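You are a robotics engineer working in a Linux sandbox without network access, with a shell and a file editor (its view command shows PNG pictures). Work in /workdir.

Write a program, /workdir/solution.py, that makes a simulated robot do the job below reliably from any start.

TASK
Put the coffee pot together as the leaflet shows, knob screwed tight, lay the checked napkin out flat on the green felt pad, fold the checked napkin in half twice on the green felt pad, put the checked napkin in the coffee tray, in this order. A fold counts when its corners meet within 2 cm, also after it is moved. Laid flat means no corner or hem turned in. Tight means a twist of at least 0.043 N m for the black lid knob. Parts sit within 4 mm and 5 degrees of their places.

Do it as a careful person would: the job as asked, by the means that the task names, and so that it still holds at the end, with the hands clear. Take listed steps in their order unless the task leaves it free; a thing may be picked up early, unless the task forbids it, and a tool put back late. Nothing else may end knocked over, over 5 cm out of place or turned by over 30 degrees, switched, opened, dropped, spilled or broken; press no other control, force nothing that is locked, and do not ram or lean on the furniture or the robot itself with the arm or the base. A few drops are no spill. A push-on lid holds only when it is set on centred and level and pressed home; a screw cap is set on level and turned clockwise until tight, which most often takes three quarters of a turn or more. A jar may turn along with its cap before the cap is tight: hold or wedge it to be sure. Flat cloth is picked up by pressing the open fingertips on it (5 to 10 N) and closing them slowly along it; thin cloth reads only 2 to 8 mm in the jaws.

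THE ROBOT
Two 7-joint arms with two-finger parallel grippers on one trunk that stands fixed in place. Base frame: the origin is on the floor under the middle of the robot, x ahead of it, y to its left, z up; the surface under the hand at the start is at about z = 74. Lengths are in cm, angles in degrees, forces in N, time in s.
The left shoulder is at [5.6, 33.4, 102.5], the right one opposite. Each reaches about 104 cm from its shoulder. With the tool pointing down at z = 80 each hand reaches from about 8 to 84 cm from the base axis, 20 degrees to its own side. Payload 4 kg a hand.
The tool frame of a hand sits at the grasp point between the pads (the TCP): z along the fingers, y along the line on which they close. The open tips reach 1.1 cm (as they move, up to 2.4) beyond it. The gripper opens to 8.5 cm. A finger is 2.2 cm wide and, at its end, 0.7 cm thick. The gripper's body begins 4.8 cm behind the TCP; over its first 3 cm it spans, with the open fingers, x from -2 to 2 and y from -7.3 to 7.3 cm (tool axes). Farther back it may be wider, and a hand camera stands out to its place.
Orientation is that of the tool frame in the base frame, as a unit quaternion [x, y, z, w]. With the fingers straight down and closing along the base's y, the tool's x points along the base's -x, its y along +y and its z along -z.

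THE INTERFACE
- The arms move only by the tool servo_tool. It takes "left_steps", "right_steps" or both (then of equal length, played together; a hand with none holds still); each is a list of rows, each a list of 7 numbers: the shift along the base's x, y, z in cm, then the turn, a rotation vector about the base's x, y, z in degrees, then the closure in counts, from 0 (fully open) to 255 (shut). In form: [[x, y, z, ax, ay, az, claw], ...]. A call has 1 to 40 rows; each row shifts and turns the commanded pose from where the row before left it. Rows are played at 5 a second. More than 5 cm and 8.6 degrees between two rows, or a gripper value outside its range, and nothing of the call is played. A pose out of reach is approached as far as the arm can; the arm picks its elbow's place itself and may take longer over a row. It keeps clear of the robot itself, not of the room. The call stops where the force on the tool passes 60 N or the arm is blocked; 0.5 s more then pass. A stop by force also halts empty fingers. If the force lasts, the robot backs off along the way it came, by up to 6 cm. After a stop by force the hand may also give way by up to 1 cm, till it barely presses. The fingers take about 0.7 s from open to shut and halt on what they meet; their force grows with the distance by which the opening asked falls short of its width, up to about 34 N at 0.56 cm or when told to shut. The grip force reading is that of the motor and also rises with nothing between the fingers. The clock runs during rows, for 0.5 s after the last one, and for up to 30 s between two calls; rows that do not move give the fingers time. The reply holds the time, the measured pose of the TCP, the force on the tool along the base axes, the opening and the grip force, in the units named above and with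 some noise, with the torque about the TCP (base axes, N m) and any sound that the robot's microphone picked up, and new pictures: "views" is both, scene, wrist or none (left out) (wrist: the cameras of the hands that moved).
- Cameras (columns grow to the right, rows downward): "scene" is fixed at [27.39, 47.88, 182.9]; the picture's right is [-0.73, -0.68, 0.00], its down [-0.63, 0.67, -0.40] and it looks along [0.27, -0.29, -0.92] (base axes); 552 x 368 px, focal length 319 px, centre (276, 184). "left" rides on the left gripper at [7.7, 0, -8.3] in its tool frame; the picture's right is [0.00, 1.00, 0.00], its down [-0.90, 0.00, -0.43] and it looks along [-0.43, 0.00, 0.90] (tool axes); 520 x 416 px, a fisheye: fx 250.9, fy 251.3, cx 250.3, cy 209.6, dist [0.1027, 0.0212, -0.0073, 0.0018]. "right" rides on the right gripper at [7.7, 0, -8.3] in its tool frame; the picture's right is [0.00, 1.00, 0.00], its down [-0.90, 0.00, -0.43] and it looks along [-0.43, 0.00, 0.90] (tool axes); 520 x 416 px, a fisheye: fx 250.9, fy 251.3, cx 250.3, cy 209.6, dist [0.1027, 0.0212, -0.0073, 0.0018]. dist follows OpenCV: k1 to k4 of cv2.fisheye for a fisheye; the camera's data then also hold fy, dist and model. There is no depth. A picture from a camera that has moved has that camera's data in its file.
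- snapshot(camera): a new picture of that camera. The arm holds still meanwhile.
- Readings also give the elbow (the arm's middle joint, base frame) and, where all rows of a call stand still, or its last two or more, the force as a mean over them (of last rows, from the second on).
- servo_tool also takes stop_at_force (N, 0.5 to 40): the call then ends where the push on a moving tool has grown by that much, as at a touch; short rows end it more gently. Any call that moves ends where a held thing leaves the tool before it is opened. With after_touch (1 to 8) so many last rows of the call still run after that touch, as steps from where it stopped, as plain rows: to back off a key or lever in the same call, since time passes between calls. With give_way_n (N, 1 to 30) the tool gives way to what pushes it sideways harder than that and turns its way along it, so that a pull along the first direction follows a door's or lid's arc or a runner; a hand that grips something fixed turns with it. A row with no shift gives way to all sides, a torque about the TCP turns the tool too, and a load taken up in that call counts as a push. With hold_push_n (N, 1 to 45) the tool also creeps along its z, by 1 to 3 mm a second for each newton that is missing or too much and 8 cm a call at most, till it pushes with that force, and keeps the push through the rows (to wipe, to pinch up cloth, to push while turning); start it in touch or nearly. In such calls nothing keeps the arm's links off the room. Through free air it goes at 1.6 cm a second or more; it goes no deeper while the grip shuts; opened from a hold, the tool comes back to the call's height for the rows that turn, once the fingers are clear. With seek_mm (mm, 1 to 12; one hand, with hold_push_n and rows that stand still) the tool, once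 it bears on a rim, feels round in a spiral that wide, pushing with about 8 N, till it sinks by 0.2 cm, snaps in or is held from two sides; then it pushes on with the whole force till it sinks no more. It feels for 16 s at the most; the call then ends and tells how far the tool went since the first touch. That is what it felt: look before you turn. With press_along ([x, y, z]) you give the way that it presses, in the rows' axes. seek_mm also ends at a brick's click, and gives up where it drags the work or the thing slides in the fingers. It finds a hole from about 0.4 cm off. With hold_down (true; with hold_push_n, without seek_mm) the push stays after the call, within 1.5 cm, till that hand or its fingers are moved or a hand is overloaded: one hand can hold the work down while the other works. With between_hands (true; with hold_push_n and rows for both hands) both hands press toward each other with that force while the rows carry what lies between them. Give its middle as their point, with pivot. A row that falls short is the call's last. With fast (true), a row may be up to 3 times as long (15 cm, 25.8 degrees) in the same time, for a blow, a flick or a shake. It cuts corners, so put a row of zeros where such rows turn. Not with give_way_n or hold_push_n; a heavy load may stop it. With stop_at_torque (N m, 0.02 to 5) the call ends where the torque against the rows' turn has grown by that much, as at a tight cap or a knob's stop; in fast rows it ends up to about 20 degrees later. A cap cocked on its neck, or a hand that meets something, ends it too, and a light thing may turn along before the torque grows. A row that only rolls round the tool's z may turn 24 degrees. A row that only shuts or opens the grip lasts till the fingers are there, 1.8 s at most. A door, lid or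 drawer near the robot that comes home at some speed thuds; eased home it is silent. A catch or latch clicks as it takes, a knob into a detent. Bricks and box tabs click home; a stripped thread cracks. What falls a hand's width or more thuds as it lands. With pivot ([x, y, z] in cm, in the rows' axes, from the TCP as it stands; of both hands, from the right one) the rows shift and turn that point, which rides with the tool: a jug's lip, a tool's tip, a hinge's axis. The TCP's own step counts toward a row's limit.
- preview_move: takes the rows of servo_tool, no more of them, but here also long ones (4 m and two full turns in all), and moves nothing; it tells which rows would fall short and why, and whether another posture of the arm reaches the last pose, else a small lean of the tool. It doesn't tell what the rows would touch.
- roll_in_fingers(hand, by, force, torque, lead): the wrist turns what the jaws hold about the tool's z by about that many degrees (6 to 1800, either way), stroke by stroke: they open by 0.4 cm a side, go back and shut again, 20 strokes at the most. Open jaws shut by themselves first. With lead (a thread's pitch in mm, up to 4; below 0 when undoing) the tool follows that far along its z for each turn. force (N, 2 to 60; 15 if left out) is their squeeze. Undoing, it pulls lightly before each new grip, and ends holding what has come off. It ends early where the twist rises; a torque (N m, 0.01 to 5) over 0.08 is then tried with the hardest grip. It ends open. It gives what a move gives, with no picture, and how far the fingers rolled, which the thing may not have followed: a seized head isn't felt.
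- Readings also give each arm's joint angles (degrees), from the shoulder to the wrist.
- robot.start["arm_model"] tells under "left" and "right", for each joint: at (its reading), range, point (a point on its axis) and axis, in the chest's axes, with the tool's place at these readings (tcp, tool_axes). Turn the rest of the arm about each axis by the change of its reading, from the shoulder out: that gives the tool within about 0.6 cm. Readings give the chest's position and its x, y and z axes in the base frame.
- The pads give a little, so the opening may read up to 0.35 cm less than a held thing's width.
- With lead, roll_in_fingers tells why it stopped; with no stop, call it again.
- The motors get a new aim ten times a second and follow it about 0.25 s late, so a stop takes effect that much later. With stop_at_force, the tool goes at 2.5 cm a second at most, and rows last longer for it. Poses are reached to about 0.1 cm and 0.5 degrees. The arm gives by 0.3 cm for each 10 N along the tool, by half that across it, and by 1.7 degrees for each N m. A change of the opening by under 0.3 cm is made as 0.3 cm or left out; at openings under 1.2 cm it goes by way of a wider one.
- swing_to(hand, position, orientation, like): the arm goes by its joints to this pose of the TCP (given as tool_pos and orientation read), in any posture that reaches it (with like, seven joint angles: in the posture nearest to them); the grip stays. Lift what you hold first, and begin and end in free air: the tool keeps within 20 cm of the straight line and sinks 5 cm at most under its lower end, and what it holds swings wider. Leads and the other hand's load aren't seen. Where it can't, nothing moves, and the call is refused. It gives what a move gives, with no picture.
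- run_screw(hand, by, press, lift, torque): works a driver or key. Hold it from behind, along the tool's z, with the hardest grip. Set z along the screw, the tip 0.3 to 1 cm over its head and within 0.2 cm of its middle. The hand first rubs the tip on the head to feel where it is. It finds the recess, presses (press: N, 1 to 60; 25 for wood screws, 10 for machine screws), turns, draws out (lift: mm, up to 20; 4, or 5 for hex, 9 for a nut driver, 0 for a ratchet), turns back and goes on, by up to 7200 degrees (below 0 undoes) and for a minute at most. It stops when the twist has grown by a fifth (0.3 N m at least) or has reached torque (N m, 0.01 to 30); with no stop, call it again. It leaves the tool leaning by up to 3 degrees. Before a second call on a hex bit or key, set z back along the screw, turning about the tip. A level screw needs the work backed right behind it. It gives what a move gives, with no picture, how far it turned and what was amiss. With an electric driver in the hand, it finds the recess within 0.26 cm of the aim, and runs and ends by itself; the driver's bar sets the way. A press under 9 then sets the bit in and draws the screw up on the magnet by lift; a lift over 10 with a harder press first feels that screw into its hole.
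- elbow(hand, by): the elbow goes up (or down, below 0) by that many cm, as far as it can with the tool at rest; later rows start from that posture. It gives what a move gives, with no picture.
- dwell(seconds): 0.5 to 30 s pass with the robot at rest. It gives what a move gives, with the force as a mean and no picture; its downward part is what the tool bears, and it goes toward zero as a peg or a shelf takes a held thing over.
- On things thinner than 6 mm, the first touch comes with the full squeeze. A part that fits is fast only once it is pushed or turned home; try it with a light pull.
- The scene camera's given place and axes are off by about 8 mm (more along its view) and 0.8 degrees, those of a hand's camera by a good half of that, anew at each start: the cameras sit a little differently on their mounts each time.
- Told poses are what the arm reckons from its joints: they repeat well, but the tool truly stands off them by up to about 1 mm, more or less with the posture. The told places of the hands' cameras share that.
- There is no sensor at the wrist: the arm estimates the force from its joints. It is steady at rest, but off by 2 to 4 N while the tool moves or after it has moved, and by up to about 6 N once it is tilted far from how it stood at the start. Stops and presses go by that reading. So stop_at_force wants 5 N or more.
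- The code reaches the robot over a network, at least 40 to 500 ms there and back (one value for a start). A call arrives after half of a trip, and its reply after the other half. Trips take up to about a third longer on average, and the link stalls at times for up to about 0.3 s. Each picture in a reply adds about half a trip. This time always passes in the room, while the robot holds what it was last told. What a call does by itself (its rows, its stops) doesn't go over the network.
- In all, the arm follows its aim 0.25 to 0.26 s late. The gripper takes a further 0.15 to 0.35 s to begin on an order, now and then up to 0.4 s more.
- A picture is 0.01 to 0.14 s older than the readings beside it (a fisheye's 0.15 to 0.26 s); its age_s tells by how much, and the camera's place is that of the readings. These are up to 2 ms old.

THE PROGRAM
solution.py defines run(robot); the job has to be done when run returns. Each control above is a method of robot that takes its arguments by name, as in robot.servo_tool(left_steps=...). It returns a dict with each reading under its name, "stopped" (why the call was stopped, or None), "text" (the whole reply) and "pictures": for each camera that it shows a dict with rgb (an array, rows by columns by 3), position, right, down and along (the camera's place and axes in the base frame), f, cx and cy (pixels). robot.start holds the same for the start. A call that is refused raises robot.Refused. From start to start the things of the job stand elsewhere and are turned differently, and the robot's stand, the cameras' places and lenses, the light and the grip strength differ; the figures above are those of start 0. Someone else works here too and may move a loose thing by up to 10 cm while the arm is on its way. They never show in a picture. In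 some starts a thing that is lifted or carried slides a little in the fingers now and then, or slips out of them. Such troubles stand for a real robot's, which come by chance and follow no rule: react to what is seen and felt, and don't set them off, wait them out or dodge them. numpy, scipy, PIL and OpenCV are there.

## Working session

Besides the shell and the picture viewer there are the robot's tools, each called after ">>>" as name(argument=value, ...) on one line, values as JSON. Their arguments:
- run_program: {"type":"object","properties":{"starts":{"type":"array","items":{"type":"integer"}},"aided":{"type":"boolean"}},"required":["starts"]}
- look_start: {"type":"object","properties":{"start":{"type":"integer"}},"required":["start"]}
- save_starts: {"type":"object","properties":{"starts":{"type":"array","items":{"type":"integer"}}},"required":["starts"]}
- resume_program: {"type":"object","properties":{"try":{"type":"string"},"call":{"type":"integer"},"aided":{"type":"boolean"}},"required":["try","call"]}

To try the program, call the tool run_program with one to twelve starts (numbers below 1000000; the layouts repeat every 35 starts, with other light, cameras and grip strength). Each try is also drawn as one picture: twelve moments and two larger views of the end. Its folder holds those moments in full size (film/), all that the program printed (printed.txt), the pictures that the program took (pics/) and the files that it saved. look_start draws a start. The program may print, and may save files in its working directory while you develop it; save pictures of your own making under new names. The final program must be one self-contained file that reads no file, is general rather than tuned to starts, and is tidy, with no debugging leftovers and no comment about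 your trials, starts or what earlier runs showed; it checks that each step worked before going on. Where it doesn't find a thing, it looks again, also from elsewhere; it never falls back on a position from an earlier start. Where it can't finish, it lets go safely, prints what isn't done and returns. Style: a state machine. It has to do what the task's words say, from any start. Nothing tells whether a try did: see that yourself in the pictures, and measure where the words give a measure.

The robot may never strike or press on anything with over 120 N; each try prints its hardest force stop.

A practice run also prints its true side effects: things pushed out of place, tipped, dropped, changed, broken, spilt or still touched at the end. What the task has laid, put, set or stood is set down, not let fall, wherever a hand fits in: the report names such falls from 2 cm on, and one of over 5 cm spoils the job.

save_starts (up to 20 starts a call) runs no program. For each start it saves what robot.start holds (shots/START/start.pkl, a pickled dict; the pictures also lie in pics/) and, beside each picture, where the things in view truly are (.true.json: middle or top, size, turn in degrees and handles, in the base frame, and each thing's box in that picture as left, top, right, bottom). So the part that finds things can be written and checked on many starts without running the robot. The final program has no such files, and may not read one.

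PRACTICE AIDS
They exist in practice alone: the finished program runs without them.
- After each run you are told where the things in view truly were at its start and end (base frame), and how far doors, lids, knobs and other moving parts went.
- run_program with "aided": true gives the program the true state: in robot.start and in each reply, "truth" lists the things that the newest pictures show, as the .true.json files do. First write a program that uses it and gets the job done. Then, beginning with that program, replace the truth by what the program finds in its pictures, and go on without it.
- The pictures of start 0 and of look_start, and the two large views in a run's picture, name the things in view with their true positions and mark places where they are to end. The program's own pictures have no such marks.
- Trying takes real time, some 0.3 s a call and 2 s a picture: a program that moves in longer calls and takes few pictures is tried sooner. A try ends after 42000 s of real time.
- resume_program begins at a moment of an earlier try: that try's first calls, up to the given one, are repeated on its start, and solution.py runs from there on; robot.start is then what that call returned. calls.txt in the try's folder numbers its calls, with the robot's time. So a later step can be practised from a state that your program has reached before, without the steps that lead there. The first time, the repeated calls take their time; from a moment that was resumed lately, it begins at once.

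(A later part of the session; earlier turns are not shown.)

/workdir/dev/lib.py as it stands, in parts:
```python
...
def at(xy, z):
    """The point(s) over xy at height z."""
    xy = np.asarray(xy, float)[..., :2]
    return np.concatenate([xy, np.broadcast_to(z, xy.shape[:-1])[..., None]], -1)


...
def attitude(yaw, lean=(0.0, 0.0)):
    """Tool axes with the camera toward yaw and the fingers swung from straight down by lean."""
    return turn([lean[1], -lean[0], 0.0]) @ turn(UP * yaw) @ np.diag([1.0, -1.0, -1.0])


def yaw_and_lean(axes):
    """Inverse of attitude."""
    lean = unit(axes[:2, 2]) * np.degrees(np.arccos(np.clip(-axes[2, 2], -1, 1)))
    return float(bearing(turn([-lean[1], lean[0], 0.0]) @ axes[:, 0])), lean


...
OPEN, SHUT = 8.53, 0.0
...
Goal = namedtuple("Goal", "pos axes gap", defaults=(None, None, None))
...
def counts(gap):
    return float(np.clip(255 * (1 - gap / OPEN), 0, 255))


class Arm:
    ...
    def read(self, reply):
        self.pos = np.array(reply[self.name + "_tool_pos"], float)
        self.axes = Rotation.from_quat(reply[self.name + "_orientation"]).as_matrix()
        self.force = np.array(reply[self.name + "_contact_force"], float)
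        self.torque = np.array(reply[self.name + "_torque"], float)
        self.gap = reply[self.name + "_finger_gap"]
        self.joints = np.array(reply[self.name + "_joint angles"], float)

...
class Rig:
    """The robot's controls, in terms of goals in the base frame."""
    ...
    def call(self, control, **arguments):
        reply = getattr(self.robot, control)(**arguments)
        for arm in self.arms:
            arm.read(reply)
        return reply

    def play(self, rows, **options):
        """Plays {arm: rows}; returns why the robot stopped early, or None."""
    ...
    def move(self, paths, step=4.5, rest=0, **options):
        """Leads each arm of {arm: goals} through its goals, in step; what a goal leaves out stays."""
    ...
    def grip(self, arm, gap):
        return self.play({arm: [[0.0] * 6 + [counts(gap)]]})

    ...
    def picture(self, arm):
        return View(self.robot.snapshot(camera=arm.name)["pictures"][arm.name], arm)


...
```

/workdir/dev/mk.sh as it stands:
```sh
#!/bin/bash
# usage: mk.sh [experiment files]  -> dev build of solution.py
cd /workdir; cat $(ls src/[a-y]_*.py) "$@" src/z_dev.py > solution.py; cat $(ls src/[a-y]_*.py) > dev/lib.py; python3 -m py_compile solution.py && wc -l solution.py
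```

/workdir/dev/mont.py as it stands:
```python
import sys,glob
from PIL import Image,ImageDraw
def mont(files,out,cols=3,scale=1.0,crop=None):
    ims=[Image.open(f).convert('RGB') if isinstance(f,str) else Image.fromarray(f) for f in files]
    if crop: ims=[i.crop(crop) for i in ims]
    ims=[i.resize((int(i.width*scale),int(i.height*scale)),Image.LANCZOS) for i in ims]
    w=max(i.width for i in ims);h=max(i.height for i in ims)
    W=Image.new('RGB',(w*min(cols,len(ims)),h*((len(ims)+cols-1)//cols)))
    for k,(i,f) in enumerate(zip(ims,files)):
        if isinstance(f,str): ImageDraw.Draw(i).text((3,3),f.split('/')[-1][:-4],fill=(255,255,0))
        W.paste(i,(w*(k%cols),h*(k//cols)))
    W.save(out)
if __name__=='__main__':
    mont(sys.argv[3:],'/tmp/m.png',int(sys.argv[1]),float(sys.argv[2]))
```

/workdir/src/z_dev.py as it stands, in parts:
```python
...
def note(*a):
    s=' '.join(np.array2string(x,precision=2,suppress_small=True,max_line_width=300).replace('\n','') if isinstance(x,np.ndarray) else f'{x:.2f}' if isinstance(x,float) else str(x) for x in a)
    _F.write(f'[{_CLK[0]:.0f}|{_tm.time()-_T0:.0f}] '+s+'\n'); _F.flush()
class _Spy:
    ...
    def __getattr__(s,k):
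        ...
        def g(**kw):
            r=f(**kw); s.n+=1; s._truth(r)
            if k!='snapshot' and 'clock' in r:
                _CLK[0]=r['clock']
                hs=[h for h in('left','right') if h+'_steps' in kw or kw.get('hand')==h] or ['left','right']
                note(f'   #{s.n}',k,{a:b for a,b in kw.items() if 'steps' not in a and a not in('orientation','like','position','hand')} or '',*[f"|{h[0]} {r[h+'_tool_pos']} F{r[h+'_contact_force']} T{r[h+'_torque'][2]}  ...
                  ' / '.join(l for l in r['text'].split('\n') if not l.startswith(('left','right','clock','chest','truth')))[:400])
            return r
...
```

```bash
cd /workdir; for s in 0 2; do grep -v ' pic ' runs/015_start$s/log.txt | tail -n +14 | sed -e 's/servo_tool//; s/ q\[[^]]*\]//; s/.size.: \[[^]]*\], //' | cut -c1-230; done
```

```text
[54|48]    #25   |l [62.73, 41.06, 93.45] F[1.7, -0.2, -2.5] T0.04 g8.53  
[57|52]    #27   |l [65.98, 65.27, 89.73] F[0.0, -0.4, -1.8] T0.0 g8.53  
[57|54] TRUE filter chamber {'centre': [67.9, 66.3, 78.0], 'yaw': -10.0, 'tilt': 0, 'foot_top_z': [74.0, 82.0]} pot [68.5, 41.0, 80.0] 4.00
[58|55]    #29   |l [65.39, 69.75, 84.91] F[0.4, -1.2, -1.4] T0.12 g3.01  
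[60|56]    #30  {'stop_at_force': 8} |l [65.39, 69.66, 82.32] F[-0.9, -0.2, 1.1] T0.05 g3.01  
[62|57]    #31   |l [65.38, 69.66, 82.42] F[-0.5, 0.1, -0.6] T-0.03 g0.0  
[64|59]    #33   |l [65.4, 69.66, 87.38] F[0.7, -1.0, -1.7] T-0.05 g0.0  
[64|60] TRUE filter chamber {'centre': [73.8, 68.1, 78.0], 'yaw': -13.0, 'tilt': 0, 'foot_top_z': [74.0, 82.0]} pot [68.5, 41.0, 80.0] 4.00
[67|63]    #35   |l [67.73, 45.09, 95.64] F[1.2, -2.4, -2.2] T0.15 g0.0  
[67|63] TRUE filter chamber {'centre': [73.8, 68.1, 78.0], 'yaw': -13.0, 'tilt': 0, 'foot_top_z': [74.0, 82.0]} pot [68.5, 41.0, 80.0] 4.00
[67|63] want [67.73 45.09 95.61] slack 13.51
[70|65]    #37   |l [62.83, 18.06, 95.6] F[0.6, 1.6, -1.7] T-0.06 g0.0  
[74|68]    #38  {'stop_at_force': 5} |l [62.87, 18.04, 91.65] F[-0.3, -1.0, -1.6] T0.11 g0.0  
[74|68] foot at 83.23
[74|70] TRUE filter chamber {'centre': [73.8, 68.1, 78.0], 'yaw': -13.0, 'tilt': 0, 'foot_top_z': [74.0, 82.0]} pot [68.5, 41.0, 80.0] 4.00
[76|71]    #40   |l [62.87, 18.05, 91.69] F[-0.4, -0.9, -1.4] T0.1 g3.01  
[78|72]    #41   |l [62.63, 41.05, 100.41] F[1.5, -0.9, -2.2] T0.04 g8.53  
[78|73] TRUE filter chamber {'centre': [73.8, 68.1, 78.0], 'yaw': -13.0, 'tilt': 0, 'foot_top_z': [74.0, 82.0]} pot [68.5, 41.0, 80.0] 4.00
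[81|75]    #43   |l [57.38, 54.75, 87.45] F[-1.0, 0.8, -2.3] T0.01 g8.53  
[81|77] TRUE coffee tamper {'centre': [57.4, 54.8, 76.7], 'yaw': -101.0, 'tilt': 0, 'foot_top_z': [74.0, 79.5]} pot [68.5, 41.0, 80.0] 4.00
[83|78]    #45   |l [57.39, 54.79, 82.82] F[-1.1, -0.9, -1.4] T0.02 g3.16  
[85|79]    #46  {'stop_at_force': 8} |l [57.43, 54.83, 80.29] F[0.8, -1.9, -4.4] T0.16 g3.16  
[87|80]    #47   |l [57.44, 54.83, 80.33] F[0.7, -1.9, -4.2] T0.16 g1.61  
[88|83]    #49   |l [57.43, 54.86, 85.31] F[0.9, 0.9, -3.0] T0.08 g1.61  
[88|84] TRUE coffee tamper {'centre': [57.4, 54.8, 81.7], 'yaw': -101.0, 'tilt': 0, 'foot_top_z': [79.0, 84.5]} pot [68.5, 41.0, 80.0] 4.00
[92|87]    #51   |l [68.89, 41.0, 100.47] F[-0.2, 0.6, -3.1] T0.04 g1.61  
[92|89] TRUE coffee tamper {'centre': [68.9, 41.0, 96.9], 'yaw': -117.0, 'tilt': 0, 'foot_top_z': [94.2, 99.7]} pot [68.5, 41.0, 80.0] 4.00
[92|89] want [ 68.93  41.05 100.53] slack 3.29
[93|90]    #53   |l [68.9, 41.01, 100.48] F[-0.1, 0.9, -3.1] T0.04 g1.61  
[102|98]    #54  {'stop_at_force': 5} |l [68.89, 41.06, 90.92] F[0.5, -0.2, -0.7] T0.1 g1.61  
[103|99]    #55  {'stop_at_force': 5} |l [68.92, 41.08, 90.71] F[0.2, -0.4, -2.0] T0.01 g1.61  
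[103|99] foot at 84.38
[103|100] TRUE coffee tamper {'centre': [68.9, 41.0, 87.2], 'yaw': -117.0, 'tilt': 0, 'foot_top_z': [84.4, 89.9]} pot [68.5, 41.0, 80.0] 4.00
[105|101]    #57   |l [68.93, 41.09, 90.72] F[0.2, -0.3, -1.5] T0.01 g3.16  heard: thud
[107|102]    #58   |l [62.65, 41.0, 100.42] F[1.3, 1.0, -1.3] T0.0 g8.53  
[107|103] TRUE coffee tamper {'centre': [68.8, 41.0, 77.1], 'yaw': -122.0, 'tilt': 0, 'foot_top_z': [74.4, 79.9]} pot [68.5, 41.0, 80.0] 4.00
[111|105]    #60   |l [46.17, 59.45, 83.82] F[-1.1, 2.1, -1.9] T-0.02 g8.53  
[111|106] TRUE water sieve {'centre': [46.2, 59.4, 74.9], 'yaw': 87.0, 'tilt': 0, 'foot_top_z': [74.0, 75.9]} pot [68.5, 41.0, 80.0] 4.00
[113|108]    #62   |l [43.99, 62.71, 79.57] F[0.0, 0.2, -1.8] T0.12 g3.19  
[115|109]    #63  {'stop_at_force': 8} |l [43.98, 62.76, 76.94] F[-0.6, 0.6, -2.5] T0.09 g3.19  
[116|110]    #64   |l [43.97, 62.74, 76.99] F[-1.8, 0.5, -2.5] T0.07 g1.12  
[118|113]    #66   |l [44.08, 62.77, 82.06] F[1.2, -0.9, -2.2] T-0.06 g1.12  
[118|114] TRUE water sieve {'centre': [46.3, 59.5, 79.9], 'yaw': 87.0, 'tilt': 1, 'foot_top_z': [78.8, 81.0]} pot [68.5, 41.0, 80.0] 4.00
[122|119]    #68   |l [68.35, 44.92, 97.13] F[-0.2, 1.6, -3.6] T-0.06 g1.12  
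[122|120] TRUE water sieve {'centre': [68.9, 41.0, 95.0], 'yaw': 61.0, 'tilt': 1, 'foot_top_z': [93.9, 96.1]} pot [68.5, 41.0, 80.0] 4.00
[122|120] want [68.34 44.99 97.21] slack 4.58
[123|121]    #70   |l [68.33, 44.93, 97.14] F[0.0, 1.3, -3.7] T-0.06 g1.12  
[128|126]    #71  {'stop_at_force': 5} |l [68.33, 45.05, 93.05] F[0.8, -0.4, -1.3] T-0.05 g1.12  
[128|126] foot at 90.06
[128|127] TRUE water sieve {'centre': [68.9, 41.1, 91.0], 'yaw': 61.0, 'tilt': 1, 'foot_top_z': [89.8, 92.1]} pot [68.5, 41.0, 80.0] 4.00
[129|128]    #73   |l [68.33, 45.02, 93.12] F[0.6, -0.4, -0.7] T-0.04 g3.25  
[132|130]    #74   |l [62.63, 41.02, 100.87] F[0.9, -0.4, -1.8] T-0.02 g8.53  
[132|131] TRUE water sieve {'centre': [68.9, 40.9, 85.3], 'yaw': 61.0, 'tilt': 0, 'foot_top_z': [84.4, 86.3]} pot [68.5, 41.0, 80.0] 4.00
[135|133]    #76   |l [40.09, 39.52, 84.97] F[0.0, 0.5, -2.2] T-0.05 g8.53  
[135|135] TRUE enamel lid {'centre': [40.1, 39.5, 75.5], 'yaw': -43.0, 'tilt': 0, 'foot_top_z': [74.0, 77.1]} pot [68.5, 41.0, 80.0] 4.00
[137|136]    #78   |l [40.07, 39.51, 81.35] F[1.2, 1.5, -0.6] T-0.05 g2.51  
[139|137]    #79  {'stop_at_force': 8} |l [40.15, 39.5, 78.83] F[1.1, -0.1, -0.7] T-0.01 g2.51  
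[141|138]    #80   |l [40.16, 39.5, 78.92] F[-0.1, -0.2, 0.3] T0.09 g0.56  
[143|141]    #82   |l [40.1, 39.42, 83.83] F[1.3, -0.7, -1.8] T-0.04 g0.56  
[143|142] TRUE enamel lid {'centre': [40.1, 39.4, 80.4], 'yaw': -43.0, 'tilt': 0, 'foot_top_z': [78.9, 82.0]} pot [68.5, 41.0, 80.0] 4.00
[147|146]    #84   |l [69.03, 41.12, 99.54] F[1.1, 1.6, -2.4] T0.06 g0.56  
[147|147] TRUE enamel lid {'centre': [68.9, 41.1, 96.1], 'yaw': -46.0, 'tilt': 1, 'foot_top_z': [94.5, 97.8]} pot [68.5, 41.0, 80.0] 4.00
[147|147] want [68.99 41.02 99.52] slack 3.66
[148|148]    #86   |l [69.01, 41.12, 99.56] F[1.1, 1.6, -2.4] T0.06 g0.56  
[152|151]    #87  {'stop_at_force': 5} |l [68.98, 41.05, 95.46] F[1.9, 1.2, -1.8] T0.02 g0.56  
[152|151] foot at 90.54
[152|152] TRUE enamel lid {'centre': [68.9, 41.0, 92.1], 'yaw': -45.0, 'tilt': 1, 'foot_top_z': [90.4, 93.7]} pot [68.5, 41.0, 80.0] 4.00
[154|154]    #89   |l [68.99, 41.06, 95.45] F[1.7, 1.3, -1.2] T0.03 g2.48  
[156|155]    #90   |l [62.6, 40.98, 103.24] F[0.9, 0.7, -0.8] T-0.01 g8.49  
[156|156] TRUE enamel lid {'centre': [68.8, 40.8, 86.9], 'yaw': -45.0, 'tilt': 0, 'foot_top_z': [85.4, 88.5]} pot [68.5, 41.0, 80.0] 4.00
[160|158]    #92   |l [46.9, 68.35, 84.26] F[0.1, -1.1, -2.8] T0.02 g8.49  
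[160|159] TRUE black lid knob {'centre': [46.9, 68.3, 75.1], 'yaw': 116.0, 'tilt': 0, 'foot_top_z': [74.0, 76.3]} pot [68.5, 41.0, 80.0] 4.00
[162|160]    #94   |l [46.92, 68.29, 79.79] F[-0.4, -0.1, -1.9] T-0.01 g4.5  
[164|161]    #95  {'stop_at_force': 8} |l [46.87, 68.28, 77.17] F[0.2, 0.3, -1.4] T0.1 g4.5  
[166|163]    #96   |l [46.88, 68.29, 77.22] F[0.2, 0.3, -1.3] T0.1 g2.51  
[168|167]    #98   |l [46.92, 68.29, 82.24] F[1.1, 0.3, -1.4] T-0.1 g2.51  
[168|168] TRUE black lid knob {'centre': [47.0, 68.3, 80.1], 'yaw': 116.0, 'tilt': 0, 'foot_top_z': [79.0, 81.3]} pot [68.5, 41.0, 80.0] 4.00
[173|173]    #100   |l [68.95, 40.98, 100.2] F[-0.2, 0.8, -1.5] T0.02 g2.51  
[173|174] TRUE black lid knob {'centre': [69.0, 40.9, 98.1], 'yaw': -178.0, 'tilt': 0, 'foot_top_z': [97.0, 99.3]} pot [68.5, 41.0, 80.0] 4.00
[173|174] want [ 68.92  41.02 100.22] slack 3.44
[174|175]    #102   |l [68.8, 41.17, 100.16] F[-1.2, -1.1, -3.7] T0.08 g2.51  
[178|179]    #103  {'stop_at_force': 5} |l [68.84, 41.17, 96.94] F[0.3, -0.9, -1.0] T0.04 g2.51 STOP stopped in row 15 (left hand): the force on the tool changed by as much as was asked; the commanded pose now lies on the row's li
[178|179] foot at 93.72
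[178|180] TRUE black lid knob {'centre': [68.9, 41.1, 94.8], 'yaw': -178.0, 'tilt': 0, 'foot_top_z': [93.7, 96.0]} pot [68.5, 41.0, 80.0] 4.00
[203|202]    #105 roll_in_fingers {'by': 1500, 'force': 25, 'torque': 0.07, 'lead': 1} |l [68.89, 41.09, 96.48] F[-0.2, 0.5, -1.3] T0.09 g0.0 STOP the grip shut on nothing heard: thud, thud, thud / fingers rolled: 270.0 / strokes:
[203|202] clock: 202.9
left_tool_pos: [68.89, 41.09, 96.48]
left_orientation: [0.989, 0.148, -0.001, 0.0]
left_contact_force: [-0.2, 0.5, -1.3]
left_mean force: [-0.22, 0.45, -1.46]
left_torque: [-0.06, 0.02, 0.09]
left_finger_gap: 0.0
left_grip_force: 27.2
left_joint angles: [-5.9, 49.6, 4.5, 44.5, -3.4, 86.0, -8.0]
left_elbow: [37.89, 36.8, 129.71]
right_tool_pos: [45.55, -17.64, 102.53]
right_orientation: [0.992, 0.001, 0.124, 0.0]
right_contact_force: [-0.3, 0.1, 1.3]
right_mean force: [-0.34, 0.06, 1.28]
right_torque: [0.01, 0.14, -0.08]
right_finger_gap: 8.53
right_grip_force: 0.0
right_joint angles: [28.1, 8.4, 3.1, 103.2, 6.7, 55.7, -28.2]
right_elbow: [11.71, -30.5, 144.09]
chest position: [0.01, 0.01, 102.49]
chest axes: [[1.0, 0.0, 0.0], [0.0, 1.0, 0.0], [0.0, 0.0, 1.0]]
heard: thud, thud, thud
fingers rolled: 270.0
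strokes: 2
stopped: the grip shut on nothing
[203|203] TRUE black lid knob {'centre': [-0.6, 136.6, 1.3], 'yaw': 99.0, 'tilt': 90, 'foot_top_z': [-0.2, 2.8]} pot [68.5, 41.0, 80.0] 4.00
[205|205]    #107   |l [68.89, 41.09, 96.48] F[-0.2, 0.5, -1.5] T0.09 g4.5  
[207|206]    #108   |l [62.62, 41.05, 103.31] F[1.0, 0.9, 0.0] T-0.04 g8.53  
[207|207] TRUE black lid knob {'centre': [-0.6, 136.6, 1.3], 'yaw': 99.0, 'tilt': 90, 'foot_top_z': [-0.2, 2.8]} pot [68.5, 41.0, 80.0] 4.00
[207|207] end
[59|51]    #25   |l [68.0, 36.06, 93.46] F[0.8, 1.0, -3.2] T0.01 g8.53  
[62|55]    #27   |l [71.41, 59.15, 89.67] F[0.7, 0.0, -1.0] T0.03 g8.53  
[62|56] TRUE filter chamber {'centre': [73.4, 59.9, 78.0], 'yaw': 114.0, 'tilt': 0, 'foot_top_z': [74.0, 82.0]} pot [73.8, 36.0, 80.0] 4.00
[65|58]    #29   |l [71.29, 63.58, 84.96] F[0.8, -0.5, -1.0] T0.03 g3.0  
[67|60]    #30  {'stop_at_force': 8} |l [71.24, 63.57, 82.3] F[-0.6, 1.1, -0.6] T0.06 g3.0  
[69|61]    #31   |l [71.25, 63.57, 82.36] F[-0.7, 1.0, -0.5] T-0.02 g0.53  
[71|64]    #33   |l [71.31, 63.55, 87.42] F[-0.7, -0.9, -2.6] T-0.05 g0.53  
[71|65] TRUE filter chamber {'centre': [73.2, 59.8, 83.1], 'yaw': 112.0, 'tilt': 1, 'foot_top_z': [79.0, 87.1]} pot [73.8, 36.0, 80.0] 4.00
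[75|69]    #35   |l [73.31, 40.28, 95.5] F[-1.4, -0.2, -2.3] T-0.09 g0.53  
[75|70] TRUE filter chamber {'centre': [74.0, 36.1, 91.3], 'yaw': 93.0, 'tilt': 1, 'foot_top_z': [87.1, 95.4]} pot [73.8, 36.0, 80.0] 4.00
[75|70] want [73.36 40.25 95.54] slack 9.02
[77|71]    #37   |l [73.54, 40.17, 95.43] F[-1.8, -0.3, -2.7] T0.11 g0.53  
[80|75]    #38  {'stop_at_force': 5} |l [73.54, 40.25, 92.96] F[0.5, 0.9, -2.0] T-0.03 g0.53 STOP stopped in row 14 (left hand): the force on the tool changed by as much as was asked; the commanded pose now lies on the row's line,
[80|75] foot at 84.60
[80|76] TRUE filter chamber {'centre': [74.2, 36.0, 88.7], 'yaw': 93.0, 'tilt': 1, 'foot_top_z': [84.6, 92.9]} pot [73.8, 36.0, 80.0] 4.00
[82|78]    #40   |l [73.53, 40.17, 92.96] F[0.8, 1.1, -1.9] T0.02 g3.0  
[85|79]    #41   |l [67.88, 36.03, 100.48] F[-0.3, -0.6, -1.1] T-0.05 g8.53  
[85|80] TRUE filter chamber {'centre': [74.1, 36.0, 88.6], 'yaw': 92.0, 'tilt': 0, 'foot_top_z': [84.6, 92.6]} pot [73.8, 36.0, 80.0] 4.00
[88|82]    #43   |l [58.15, 39.97, 87.51] F[1.0, 1.1, -1.4] T-0.02 g8.53  
[88|84] TRUE coffee tamper {'centre': [58.1, 40.0, 76.7], 'yaw': -81.0, 'tilt': 0, 'foot_top_z': [74.0, 79.5]} pot [73.8, 36.0, 80.0] 4.00
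[90|85]    #45   |l [58.08, 40.03, 82.82] F[0.6, 0.7, -2.6] T0.0 g3.23  
[92|86]    #46  {'stop_at_force': 8} |l [58.05, 40.02, 80.2] F[1.4, 0.0, -1.5] T0.15 g3.23  
[94|88]    #47   |l [58.07, 40.01, 80.23] F[1.4, 0.0, -1.1] T0.16 g1.6  
[97|91]    #49   |l [58.09, 40.0, 85.27] F[0.6, 0.0, -1.7] T-0.01 g1.6  
[97|92] TRUE coffee tamper {'centre': [58.1, 40.0, 81.8], 'yaw': -81.0, 'tilt': 0, 'foot_top_z': [79.0, 84.5]} pot [73.8, 36.0, 80.0] 4.00
[101|95]    #51   |l [73.7, 36.07, 100.41] F[-0.5, 1.5, -0.5] T0.16 g1.6  
[101|97] TRUE coffee tamper {'centre': [73.8, 36.1, 96.9], 'yaw': -86.0, 'tilt': 1, 'foot_top_z': [94.1, 99.7]} pot [73.8, 36.0, 80.0] 4.00
[101|97] want [ 74.14  36.03 100.43] slack -1.05
[105|100]    #53   |l [73.88, 36.0, 100.3] F[-1.0, 1.2, 0.5] T0.12 g1.6  
[114|110]    #54  {'stop_at_force': 5} |l [74.52, 35.99, 91.25] F[0.5, 1.3, 0.5] T0.1 g1.6 STOP stopped in row 40 (left hand): the force on the tool changed by as much as was asked; the commanded pose now lies on the row's line, a
[114|110] foot at 85.02
[114|111] TRUE coffee tamper {'centre': [74.6, 36.0, 87.8], 'yaw': -86.0, 'tilt': 0, 'foot_top_z': [85.0, 90.5]} pot [73.8, 36.0, 80.0] 4.00
[116|113]    #56   |l [74.53, 35.99, 91.25] F[0.6, 1.4, 0.0] T0.1 g3.15  
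[119|115]    #57   |l [67.86, 36.01, 100.46] F[0.7, -0.1, -1.4] T-0.06 g8.53  
[119|116] TRUE coffee tamper {'centre': [74.6, 36.0, 87.7], 'yaw': -86.0, 'tilt': 0, 'foot_top_z': [85.0, 90.5]} pot [73.8, 36.0, 80.0] 4.00
[123|118]    #59   |l [55.18, 61.43, 83.87] F[0.8, -0.2, -2.4] T0.04 g8.53  
[123|120] TRUE water sieve {'centre': [55.2, 61.4, 74.9], 'yaw': -57.0, 'tilt': 0, 'foot_top_z': [74.0, 75.9]} pot [73.8, 36.0, 80.0] 4.00
[126|122]    #61   |l [53.16, 64.86, 79.53] F[-1.6, 1.5, -1.5] T0.17 g3.19  
[128|123]    #62  {'stop_at_force': 8} |l [53.2, 64.86, 76.95] F[0.2, 1.3, -0.2] T0.18 g3.19  
[129|124]    #63   |l [53.24, 64.88, 77.05] F[1.3, 1.5, 0.0] T0.22 g1.15  
[132|128]    #65   |l [53.26, 64.89, 82.05] F[0.3, 0.5, -1.6] T0.05 g1.15  
[132|129] TRUE water sieve {'centre': [55.2, 61.4, 79.9], 'yaw': -57.0, 'tilt': 1, 'foot_top_z': [78.9, 81.0]} pot [73.8, 36.0, 80.0] 4.00
[136|134]    #67   |l [74.02, 40.0, 97.2] F[-0.9, 0.3, -1.3] T0.05 g1.15  
[136|135] TRUE water sieve {'centre': [74.1, 36.0, 95.1], 'yaw': -84.0, 'tilt': 1, 'foot_top_z': [94.0, 96.1]} pot [73.8, 36.0, 80.0] 4.00
[136|135] want [74.04 40.02 97.25] slack -0.04
[138|136]    #69   |l [74.12, 40.05, 97.27] F[-1.4, 0.3, -0.7] T0.13 g1.15  
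[142|142]    #70  {'stop_at_force': 5} |l [74.1, 40.02, 94.03] F[-0.7, 1.2, 0.5] T0.18 g1.15 STOP stopped in row 17 (left hand): the force on the tool changed by as much as was asked; the commanded pose now lies on the row's line,
[142|142] foot at 90.98
[142|143] TRUE water sieve {'centre': [74.2, 36.0, 92.0], 'yaw': -84.0, 'tilt': 0, 'foot_top_z': [91.0, 92.9]} pot [73.8, 36.0, 80.0] 4.00
[144|145]    #72   |l [74.1, 40.0, 94.01] F[-0.2, 1.1, 0.0] T0.17 g3.15  
[150|148]    #73   |l [67.91, 36.06, 100.79] F[0.5, 2.0, -1.4] T-0.1 g8.53  
[150|149] TRUE water sieve {'centre': [74.2, 36.0, 91.9], 'yaw': -84.0, 'tilt': 0, 'foot_top_z': [91.0, 92.9]} pot [73.8, 36.0, 80.0] 4.00
[153|151]    #75   |l [46.52, 34.71, 85.09] F[-1.0, 0.0, -0.3] T0.11 g8.53  
[153|152] TRUE enamel lid {'centre': [46.5, 34.7, 75.5], 'yaw': 156.0, 'tilt': 0, 'foot_top_z': [74.0, 77.1]} pot [73.8, 36.0, 80.0] 4.00
[155|153]    #77   |l [46.54, 34.63, 81.35] F[1.2, 1.6, 0.9] T0.13 g2.48  
[157|155]    #78  {'stop_at_force': 8} |l [46.5, 34.74, 78.8] F[0.3, -0.3, -0.8] T0.15 g2.48  
[159|156]    #79   |l [46.54, 34.76, 78.93] F[0.4, -0.4, 2.3] T0.08 g0.57  
[161|159]    #81   |l [46.52, 34.74, 83.84] F[0.4, 1.9, -0.8] T-0.12 g0.57  
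[161|160] TRUE enamel lid {'centre': [46.5, 34.7, 80.4], 'yaw': 156.0, 'tilt': 0, 'foot_top_z': [78.9, 82.0]} pot [73.8, 36.0, 80.0] 4.00
[167|165]    #83   |l [74.08, 36.05, 99.48] F[0.7, 0.7, -1.3] T0.11 g0.57  
[167|166] TRUE enamel lid {'centre': [74.1, 36.1, 96.1], 'yaw': 156.0, 'tilt': 1, 'foot_top_z': [94.5, 97.7]} pot [73.8, 36.0, 80.0] 4.00
[167|166] want [74.24 36.05 99.53] slack -0.79
[169|167]    #85   |l [74.08, 36.05, 99.51] F[0.7, 0.7, -1.4] T0.11 g0.57  
[172|173]    #86  {'stop_at_force': 5} |l [74.42, 35.97, 96.92] F[0.1, 2.6, -1.1] T0.11 g0.57 STOP stopped in row 14 (left hand): the force on the tool changed by as much as was asked; the commanded pose now lies on the row's line
[172|173] foot at 91.99
[172|175] TRUE enamel lid {'centre': [74.4, 36.0, 93.5], 'yaw': 157.0, 'tilt': 0, 'foot_top_z': [92.0, 95.1]} pot [73.8, 36.0, 80.0] 4.00
[174|178]    #88   |l [74.42, 35.96, 96.92] F[-0.2, 2.7, -0.9] T0.01 g2.48  
[176|179]    #89   |l [74.25, 35.99, 99.28] F[-0.4, 0.4, -0.3] T0.1 g2.48  
[176|180] TRUE enamel lid {'centre': [74.4, 36.0, 93.5], 'yaw': 157.0, 'tilt': 0, 'foot_top_z': [92.0, 95.1]} pot [73.8, 36.0, 80.0] 4.00
[178|181]    #91   |l [74.11, 35.94, 99.93] F[0.7, 0.9, -1.7] T-0.03 g8.53  
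[178|182] TRUE black lid knob {'centre': [70.5, 48.4, 75.1], 'yaw': -158.0, 'tilt': 0, 'foot_top_z': [74.0, 76.3]} pot [73.8, 36.0, 80.0] 4.00
[180|187]    #93   |l [73.33, 39.97, 96.21] F[0.9, -0.3, 2.1] T-0.18 g5.4 STOP stopped in row 5 (left hand): the force on the tool passed its limit at 91 N (the readings are from after the stop); the commanded pose is now the meas
[182|192]    #94  {'stop_at_force': 8} |l [73.4, 40.42, 96.3] F[0.1, 1.3, 1.6] T0.0 g4.56 STOP stopped in row 1 (left hand): the force on the tool changed by as much as was asked; the commanded pose now lies on the row's line, as 
[184|196]    #95   |l [73.41, 40.36, 96.08] F[0.3, 0.9, -3.2] T0.0 g0.0  stops so far: 1, the hardest at 91 N
[186|199]    #97   |l [73.39, 40.31, 101.09] F[-0.9, 1.0, 0.9] T0.02 g0.0  stops so far: 1, the hardest at 91 N
[186|200] TRUE black lid knob {'centre': [70.5, 48.4, 75.1], 'yaw': -158.0, 'tilt': 0, 'foot_top_z': [74.0, 76.3]} pot [73.9, 36.0, 80.0] 6.00
[189|202]    #99   |l [72.14, 40.21, 107.52] F[-0.5, 2.5, -3.1] T-0.07 g0.0  stops so far: 1, the hardest at 91 N
[189|203] TRUE black lid knob {'centre': [70.5, 48.4, 75.1], 'yaw': -158.0, 'tilt': 0, 'foot_top_z': [74.0, 76.3]} pot [73.9, 36.0, 80.0] 6.00
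[189|203] want [ 82.87  41.61 118.36] slack -17.39
[196|209]    #101   |l [72.83, 37.06, 107.4] F[0.3, 2.5, -2.2] T-0.07 g0.0  stops so far: 1, the hardest at 91 N
[204|216]    #102  {'stop_at_force': 5} |l [75.08, 29.36, 104.01] F[0.6, 2.6, -1.6] T0.04 g0.0  stops so far: 1, the hardest at 91 N
[206|217]    #103  {'stop_at_force': 5} |l [75.19, 28.92, 103.87] F[1.4, 2.1, -2.3] T-0.1 g0.0  stops so far: 1, the hardest at 91 N
[206|217] foot at 81.79
[206|219] TRUE black lid knob {'centre': [70.5, 48.4, 75.1], 'yaw': -158.0, 'tilt': 0, 'foot_top_z': [74.0, 76.3]} pot [73.9, 36.0, 80.0] 6.00
[209|221]    #105 roll_in_fingers {'by': 1500, 'force': 25, 'torque': 0.07, 'lead': 1} |l [75.19, 28.95, 103.88] F[1.4, 2.1, -2.2] T-0.09 g0.0 STOP the jaws are shut, and hold nothing stops so far: 1, the hardest at 91 N / fingers
[209|221] clock: 208.7
left_tool_pos: [75.19, 28.95, 103.88]
left_orientation: [0.997, 0.057, 0.05, 0.027]
left_contact_force: [1.4, 2.1, -2.2]
left_mean force: [1.36, 2.1, -2.2]
left_torque: [-0.15, 0.17, -0.09]
left_finger_gap: 0.0
left_grip_force: 31.0
left_joint angles: [2.1, 63.5, 2.4, 1.2, -5.1, 109.4, -9.6]
left_elbow: [43.69, 32.2, 121.19]
right_tool_pos: [50.52, -22.61, 102.46]
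right_orientation: [0.992, 0.001, 0.123, 0.0]
right_contact_force: [-0.3, -0.7, 1.4]
right_mean force: [-0.3, -0.69, 1.2]
right_torque: [0.21, -0.04, 0.32]
right_finger_gap: 8.53
right_grip_force: 0.0
right_joint angles: [18.7, 12.3, 3.8, 98.4, 3.4, 55.7, -16.5]
right_elbow: [14.7, -30.6, 143.61]
chest position: [0.01, 0.02, 102.48]
chest axes: [[1.0, 0.0, 0.0], [0.0, 1.0, 0.0], [0.0, 0.0, 1.0]]
stops so far: 1, the hardest at 91 N
fingers rolled: 0.0
strokes: 0
stopped: the jaws are shut, and hold nothing
[209|222] TRUE black lid knob {'centre': [70.5, 48.4, 75.1], 'yaw': -158.0, 'tilt': 0, 'foot_top_z': [74.0, 76.3]} pot [73.9, 36.0, 80.0] 6.00
[211|223]    #107   |l [75.19, 28.95, 103.88] F[1.3, 2.1, -2.2] T-0.1 g4.43  stops so far: 1, the hardest at 91 N
[214|225]    #108   |l [67.98, 36.09, 103.29] F[0.5, 2.5, -0.9] T-0.1 g8.53  stops so far: 1, the hardest at 91 N
[214|226] TRUE black lid knob {'centre': [70.5, 48.4, 75.1], 'yaw': -158.0, 'tilt': 0, 'foot_top_z': [74.0, 76.3]} pot [73.9, 36.0, 80.0] 6.00
[214|226] end
```

```bash
cd /workdir; python3 - <<'E'
s=open('src/z_dev.py').read()
s=s.replace("('STOP '+r['stopped'])","('STOP '+r['stopped'][:90])")
open('src/z_dev.py','w').write(s)
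E
cat > dev/lg.sh <<'E'
#!/bin/bash
# compact log: lg.sh run [width]
grep -v ' pic ' /workdir/runs/$1*/log.txt -h | sed -e 's/servo_tool//; s/ q\[[^]]*\]//g; s/|[0-9]*\] */] /; s/, /,/g; s/  */ /g' -e "s/'//g" | cut -c1-${2:-200}
E
chmod +x dev/lg.sh
cat > dev/e11.py <<'E'
def run(robot):
    g=Rig(robot); L,R=g.arms
    def pic(a,tag): g.tag=tag; return g.picture(a)
    def T(n): return np.array(TRUTH[n]['centre'])
    def rep():
        pic(L,'knob'); note('TRUE',*[(n[-5:],TRUTH[n]['centre'],TRUTH[n]['yaw'],TRUTH[n]['tilt'],TRUTH[n]['foot_top_z'][1]) for n in('black lid knob','enamel lid')],{k:v for k,v in TRUTH['black lid knob'].items() if k not in('name','centre','yaw','tilt','size','box','foot_top_z')})
    A=attitude(100); c=np.array([70.5,48.4])
    g.move({L:[Goal(np.array([66,42,101.])),Goal(at(c+[-2,0],100),A,OPEN),Goal(at(c,82))]},rest=2); pic(L,'hover black lid knob')
    c=T('black lid knob')[:2]
    g.move({L:[Goal(at(c,80),A,4.5),Goal(at(c,77.3))]},step=1); g.grip(L,SHUT)
    p=np.array([74.4,36.0]); A=attitude(140)
    g.move({L:[Goal(at(c,98.6),A),Goal(at(p,98.6))]},step=2.5,rest=2); rep()
    g.move({L:[Goal(L.pos+at(T('enamel lid')-T('black lid knob'),0))]})
    g.play({L:[[0]*6+[255]]*3},hold_push_n=8,seek_mm=3); rep()
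    g.play({L:[[0,0,0,0,0,-8,255]]*12},hold_push_n=8); rep()
    g.play({L:[[0,0,0,0,0,-8,255]]*12},hold_push_n=8); rep()
    for k in range(4):
        r=g.call('roll_in_fingers',hand='left',by=360,force=25,torque=.07,lead=.8); rep()
    g.move({L:[Goal(None,None,OPEN)]},rest=4); rep()
E
dev/mk.sh dev/e11.py
```

```text
308 solution.py
```

>>> resume_program(try="015_start2", call=89, aided=true)

```text
start 2: the program ran to its end; ended at 358 s after 23 calls; force stops 0; side effects: none; picture: runs/016_start2/film.png
truly, at the start (base frame, cm): blue enamel pot middle [73.8, 36.0, 80.0], turned 4.0 degrees; filter chamber middle [73.4, 59.9, 78.0], turned 114.0 degrees; coffee tamper middle [58.1, 40.0, 76.7], turned -81.0 degrees; water sieve middle [55.2, 61.4, 74.9], turned -57.0 degrees; enamel lid middle [46.5, 34.7, 75.5], turned 156.0 degrees; black lid knob middle [70.5, 48.4, 75.1], turned -158.0 degrees; checked napkin middle [56.4, -25.2, 75.9], its own corners [[50.4, -14.8, 74.1], [46.7, -23.6, 74.9], [62.7, -26.1, 75.9], [57.3, -21.1, 74.4]], 20% lying open; green felt pad top [63.0, 10.3, 74.4], turned -90.0 degrees; coffee tray top [82.4, -24.2, 74.5], turned -65.0 degrees; coffee tray middle [82.4, -24.2, 75.5], turned -65.0 degrees
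truly, at the end (base frame, cm): blue enamel pot middle [73.8, 36.0, 80.0], turned 4.0 degrees; filter chamber middle [74.0, 36.1, 88.6], turned 92.0 degrees; water sieve middle [74.0, 36.3, 91.9], turned -86.0 degrees; enamel lid middle [74.0, 36.3, 93.5], turned -48.0 degrees; black lid knob middle [74.0, 36.3, 95.7], turned 52.0 degrees; checked napkin middle [56.4, -25.2, 75.9], its own corners [[50.4, -14.8, 74.1], [46.7, -23.6, 74.9], [62.7, -26.1, 75.9], [57.3, -21.1, 74.4]], 20% lying open; green felt pad top [63.0, 10.3, 74.4], turned -90.0 degrees; coffee tray top [82.4, -24.2, 74.5], turned -65.0 degrees; leaflet middle [98.7, 30.8, 87.3], turned -90.0 degrees; coffee tray middle [82.4, -24.2, 75.5], turned -65.0 degrees
```

```bash
cd /workdir; dev/lg.sh 016 420; python3 dev/mont.py 4 0.9 $(ls runs/016*/pics/*.png | tail -n 9|head -n 8)
```

```text
[182] #1 |l [70.44,48.36,81.95] F[-0.6,-0.3,-2.9] T0.04 g8.53 
[184] #3 |l [70.49,48.42,77.27] F[-0.2,2.7,-0.3] T0.22 g4.51 
[186] #4 |l [70.49,48.41,77.26] F[-0.2,2.8,-0.2] T0.23 g2.52 
[190] #5 |l [74.3,35.97,98.61] F[-1.2,0.9,-1.4] T0.02 g2.52 
[190] TRUE ( knob,[74.3,36.0,96.5],-118.0,0,97.6) (l lid,[74.4,36.0,93.5],157.0,0,95.1) {}
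[192] #7 |l [74.3,35.98,98.62] F[-1.1,0.9,-1.4] T0.03 g2.52 
[210] #8 {hold_push_n: 8,seek_mm: 3} |l [73.99,35.98,98.04] F[0.1,-0.9,6.5] T-0.05 g2.52 the left tool went since the first touch: [-0.25,0.04,-0.02]
[210] TRUE ( knob,[74.0,36.0,96.0],-119.0,0,97.1) (l lid,[74.0,36.0,93.5],169.0,0,95.1) {}
[214] #10 {hold_push_n: 8} |l [73.91,36.08,98.03] F[1.2,2.3,6.8] T-0.03 g2.52 
[214] TRUE ( knob,[73.9,36.1,95.9],147.0,0,97.1) (l lid,[73.9,36.1,93.5],170.0,0,95.1) {}
[218] #12 {hold_push_n: 8} |l [73.92,36.11,98.0] F[1.3,-0.3,7.2] T0.06 g2.52 
[218] TRUE ( knob,[73.9,36.1,95.9],51.0,0,97.1) (l lid,[73.9,36.1,93.5],169.0,0,95.1) {}
[251] #14 roll_in_fingers {by: 360,force: 25,torque: 0.07,lead: 0.8} |l [73.91,36.13,97.95] F[1.8,0.3,-2.0] T0.1 g3.8 fingers rolled: 360.0 / strokes: 4
[251] TRUE ( knob,[73.9,36.2,95.8],51.0,0,97.0) (l lid,[73.9,36.2,93.5],71.0,0,95.1) {}
[285] #16 roll_in_fingers {by: 360,force: 25,torque: 0.07,lead: 0.8} |l [73.88,36.04,97.94] F[0.9,1.2,-1.8] T0.16 g3.8 fingers rolled: 360.0 / strokes: 4
[285] TRUE ( knob,[73.8,36.2,95.8],52.0,0,96.9) (l lid,[73.8,36.2,93.5],-96.0,0,95.1) {}
[320] #18 roll_in_fingers {by: 360,force: 25,torque: 0.07,lead: 0.8} |l [73.92,36.09,97.99] F[0.9,-0.8,1.0] T0.08 g3.8 fingers rolled: 360.0 / strokes: 4
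[320] TRUE ( knob,[73.9,36.3,95.7],52.0,0,96.9) (l lid,[73.9,36.3,93.5],130.0,0,95.1) {}
[354] #20 roll_in_fingers {by: 360,force: 25,torque: 0.07,lead: 0.8} |l [73.98,36.19,98.13] F[0.5,1.3,-1.0] T0.02 g3.8 fingers rolled: 360.0 / strokes: 4
[354] TRUE ( knob,[74.0,36.3,95.7],52.0,0,96.8) (l lid,[74.0,36.3,93.5],-48.0,0,95.1) {}
[357] #22 |l [73.98,36.19,98.12] F[0.5,1.3,-1.0] T0.02 g8.53 
[357] TRUE ( knob,[74.0,36.3,95.7],52.0,0,96.8) (l lid,[74.0,36.3,93.5],-48.0,0,95.1) {}
[357] end
```

View /tmp/m.png

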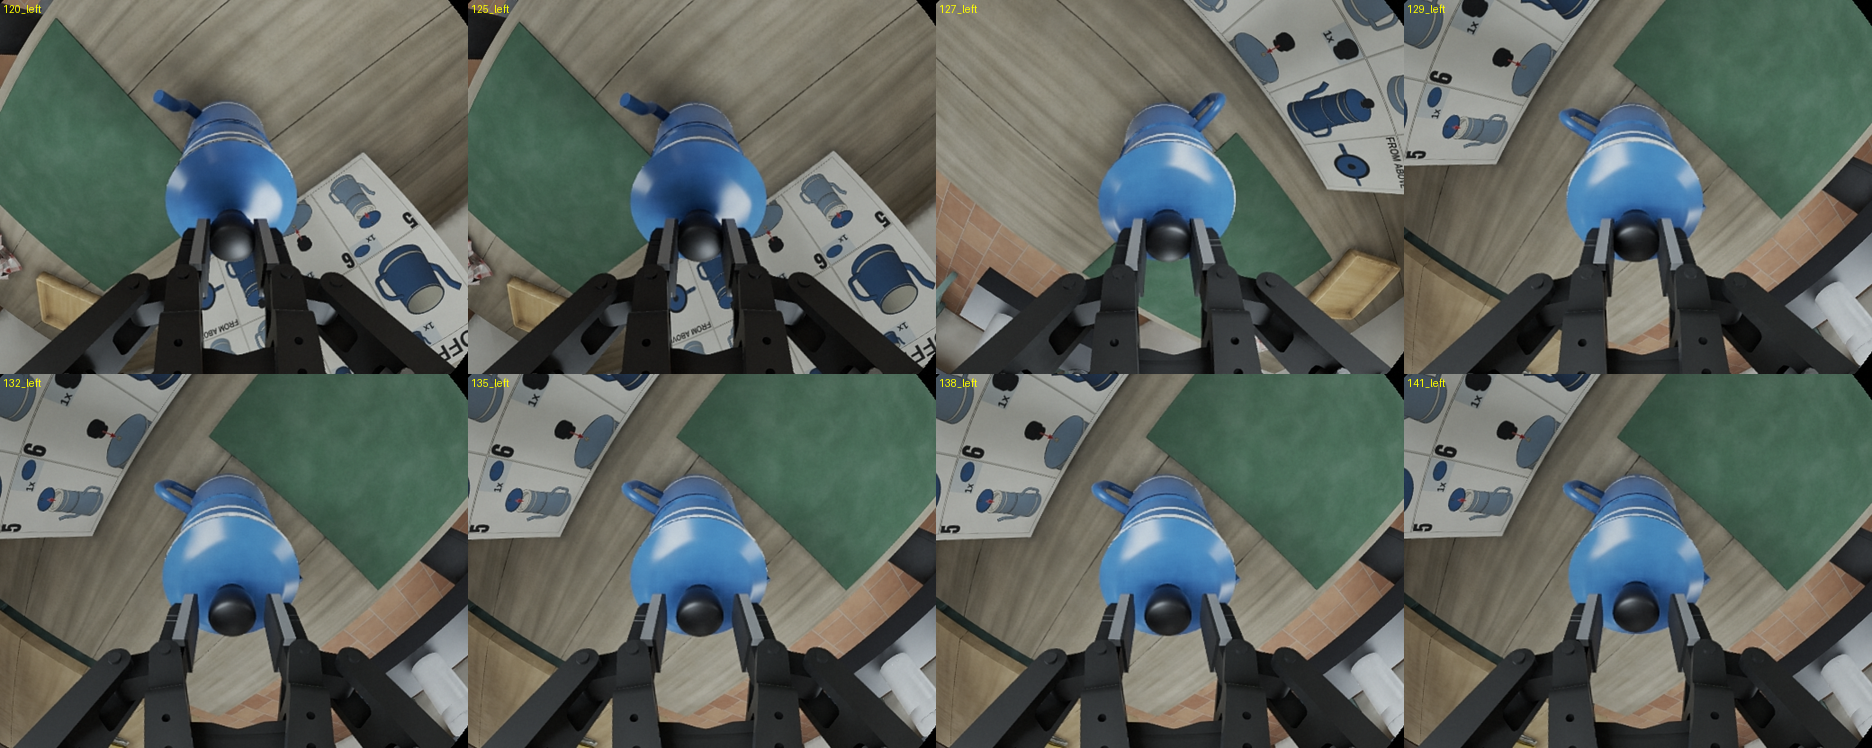

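```bash
cd /workdir; tail -n 3 runs/016*/calls.txt | cut -c1-200; cat > dev/e12.py <<'E'
def run(robot):
    g=Rig(robot); L,R=g.arms
    def pic(a,tag): g.tag=tag; return g.picture(a)
    def rep():
        pic(L,'knob'); note('TRUE',*[(n[-5:],TRUTH[n]['centre'],TRUTH[n]['yaw'],TRUTH[n]['foot_top_z'][1]) for n in('black lid knob','enamel lid')],[TRUTH[n]['yaw'] for n in('water sieve','filter chamber','blue enamel pot')],'rel',(TRUTH['black lid knob']['yaw']-TRUTH['enamel lid']['yaw'])%360)
    for k,(push,tq,d) in enumerate(((8,.06,12),(8,.06,12),(8,.06,12),(8,.06,12),(8,.06,12),(8,.1,12),(5,.3,12),(8,.3,12),(14,.5,12))):
        yaw=yaw_and_lean(L.axes)[0]; n=int(abs(120-yaw)/23)+1
        g.grip(L,4.2); g.play({L:[[0,0,0,*(-L.axes[:,2]*(120-yaw)/n),counts(4.2)]]*n}); g.grip(L,SHUT)
        g.play({L:[[0]*6+[255]]*3+[[0,0,0,*(L.axes[:,2]*d),255]]*(240//d)},hold_push_n=push,stop_at_torque=tq); note('turned',120-yaw_and_lean(L.axes)[0]); rep()
    g.move({L:[Goal(None,None,OPEN)]},rest=4); rep()
E
dev/mk.sh dev/e12.py
```

```text
110 354.5 s snapshot
111 357.3 s servo_tool
112 357.7 s snapshot
299 solution.py
```

>>> resume_program(try="016_start2", call=109, aided=true)

```text
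start 2: the program ran to its end; ended at 459 s after 47 calls; force stops 0; side effects: none; picture: runs/017_start2/film.png
truly, at the start (base frame, cm): blue enamel pot middle [73.8, 36.0, 80.0], turned 4.0 degrees; filter chamber middle [73.4, 59.9, 78.0], turned 114.0 degrees; coffee tamper middle [58.1, 40.0, 76.7], turned -81.0 degrees; water sieve middle [55.2, 61.4, 74.9], turned -57.0 degrees; enamel lid middle [46.5, 34.7, 75.5], turned 156.0 degrees; black lid knob middle [70.5, 48.4, 75.1], turned -158.0 degrees; checked napkin middle [56.4, -25.2, 75.9], its own corners [[50.4, -14.8, 74.1], [46.7, -23.6, 74.9], [62.7, -26.1, 75.9], [57.3, -21.1, 74.4]], 20% lying open; green felt pad top [63.0, 10.3, 74.4], turned -90.0 degrees; coffee tray top [82.4, -24.2, 74.5], turned -65.0 degrees; coffee tray middle [82.4, -24.2, 75.5], turned -65.0 degrees
truly, at the end (base frame, cm): blue enamel pot middle [73.8, 36.0, 80.0], turned 4.0 degrees; filter chamber middle [74.0, 36.0, 88.6], turned 71.0 degrees; enamel lid middle [73.9, 35.8, 93.5], turned -50.0 degrees; black lid knob middle [73.9, 35.8, 95.7], turned 35.0 degrees; checked napkin middle [56.4, -25.2, 75.9], its own corners [[50.4, -14.8, 74.1], [46.7, -23.6, 74.9], [62.7, -26.1, 75.9], [57.3, -21.1, 74.4]], 20% lying open; green felt pad top [63.0, 10.3, 74.4], turned -90.0 degrees; coffee tray top [82.4, -24.2, 74.5], turned -65.0 degrees; leaflet middle [98.7, 30.8, 87.3], turned -90.0 degrees; coffee tray middle [82.4, -24.2, 75.5], turned -65.0 degrees
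```

```bash
cd /workdir; dev/lg.sh 017 260 | grep -E 'TRUE|turned|hold_push|heard|Error'
```

```text
[363] #4 {hold_push_n: 8,stop_at_torque: 0.06} |l [73.9,36.2,98.13] F[0.9,-0.4,0.3] T0.15 g2.56 STOP stopped in row 4 (left hand): the torque grew by the amount asked; the commanded pose is n stopped in row 4 (left hand): the torque grew by the amount asked; t
[363] turned 2.42
[363] TRUE ( knob,[73.9,36.3,95.7],50.0,96.8) (l lid,[73.9,36.3,93.6],-46.0,95.1) [-86.0,92.0,4.0] rel 96.00
[370] #9 {hold_push_n: 8,stop_at_torque: 0.06} |l [73.85,36.17,98.14] F[0.1,-0.3,-1.4] T-0.03 g2.56 STOP stopped in row 5 (left hand): the torque grew by the amount asked; the commanded pose is n stopped in row 5 (left hand): the torque grew by the amount aske
[370] turned 4.84
[370] TRUE ( knob,[73.9,36.3,95.7],45.0,96.8) (l lid,[73.9,36.3,93.6],-43.0,95.1) [-86.0,92.0,4.0] rel 88.00
[377] #14 {hold_push_n: 8,stop_at_torque: 0.06} |l [73.86,36.05,98.15] F[0.7,1.2,-2.2] T0.05 g2.52 STOP stopped in row 5 (left hand): the torque grew by the amount asked; the commanded pose is n stopped in row 5 (left hand): the torque grew by the amount asked
[377] turned 8.72
[377] TRUE ( knob,[73.9,36.1,95.7],36.0,96.8) (l lid,[73.9,36.1,93.6],-49.0,95.1) [-88.0,92.0,4.0] rel 85.00
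[384] #19 {hold_push_n: 8,stop_at_torque: 0.06} |l [73.88,36.06,98.12] F[0.9,2.3,-2.5] T0.01 g2.6 STOP stopped in row 4 (left hand): the torque grew by the amount asked; the commanded pose is n stopped in row 4 (left hand): the torque grew by the amount asked;
[384] turned 1.59
[384] TRUE ( knob,[73.9,36.1,95.7],35.0,96.8) (l lid,[73.9,36.1,93.5],-51.0,95.1) [-91.0,92.0,4.0] rel 86.00
[390] #24 {hold_push_n: 8,stop_at_torque: 0.06} |l [73.9,36.02,98.12] F[0.2,2.2,-1.2] T-0.04 g2.6 STOP stopped in row 5 (left hand): the torque grew by the amount asked; the commanded pose is n stopped in row 5 (left hand): the torque grew by the amount asked;
[390] turned 3.25
[390] TRUE ( knob,[74.0,36.1,95.7],32.0,96.8) (l lid,[74.0,36.1,93.6],-55.0,95.1) [-92.0,92.0,4.0] rel 87.00
[397] #29 {hold_push_n: 8,stop_at_torque: 0.1} |l [73.87,36.07,98.12] F[0.3,0.5,-2.5] T0.02 g2.6 STOP stopped in row 5 (left hand): the torque grew by the amount asked; the commanded pose is n stopped in row 5 (left hand): the torque grew by the amount asked; 
[397] turned 2.93
[397] TRUE ( knob,[73.9,36.1,95.7],30.0,96.8) (l lid,[73.9,36.1,93.5],-56.0,95.1) [-94.0,92.0,4.0] rel 86.00
[413] #34 {hold_push_n: 5,stop_at_torque: 0.3} |l [73.94,35.9,98.01] F[-0.1,0.2,6.2] T0.19 g2.6 
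[413] turned 239.84
[413] TRUE ( knob,[74.0,35.9,95.7],152.0,96.8) (l lid,[74.0,35.9,93.5],67.0,95.1) [-133.0,91.0,4.0] rel 85.00
[436] #39 {hold_push_n: 8,stop_at_torque: 0.3} |l [73.9,35.9,97.31] F[1.1,-1.0,10.3] T0.04 g2.6 
[436] turned 239.84
[436] TRUE ( knob,[74.0,36.0,95.7],-86.0,96.8) (l lid,[74.0,36.0,93.6],-171.0,95.1) [-146.0,91.0,4.0] rel 85.00
[455] #44 {hold_push_n: 14,stop_at_torque: 0.5} |l [73.9,35.75,96.78] F[1.6,-2.3,15.0] T0.19 g2.56 
[455] turned 240.16
[455] TRUE ( knob,[73.9,35.7,95.7],35.0,96.9) (l lid,[73.9,35.7,93.6],-50.0,95.2) [159.0,71.0,4.0] rel 85.00
[459] TRUE ( knob,[73.9,35.8,95.7],35.0,96.8) (l lid,[73.9,35.8,93.5],-50.0,95.1) [159.0,71.0,4.0] rel 85.00
```

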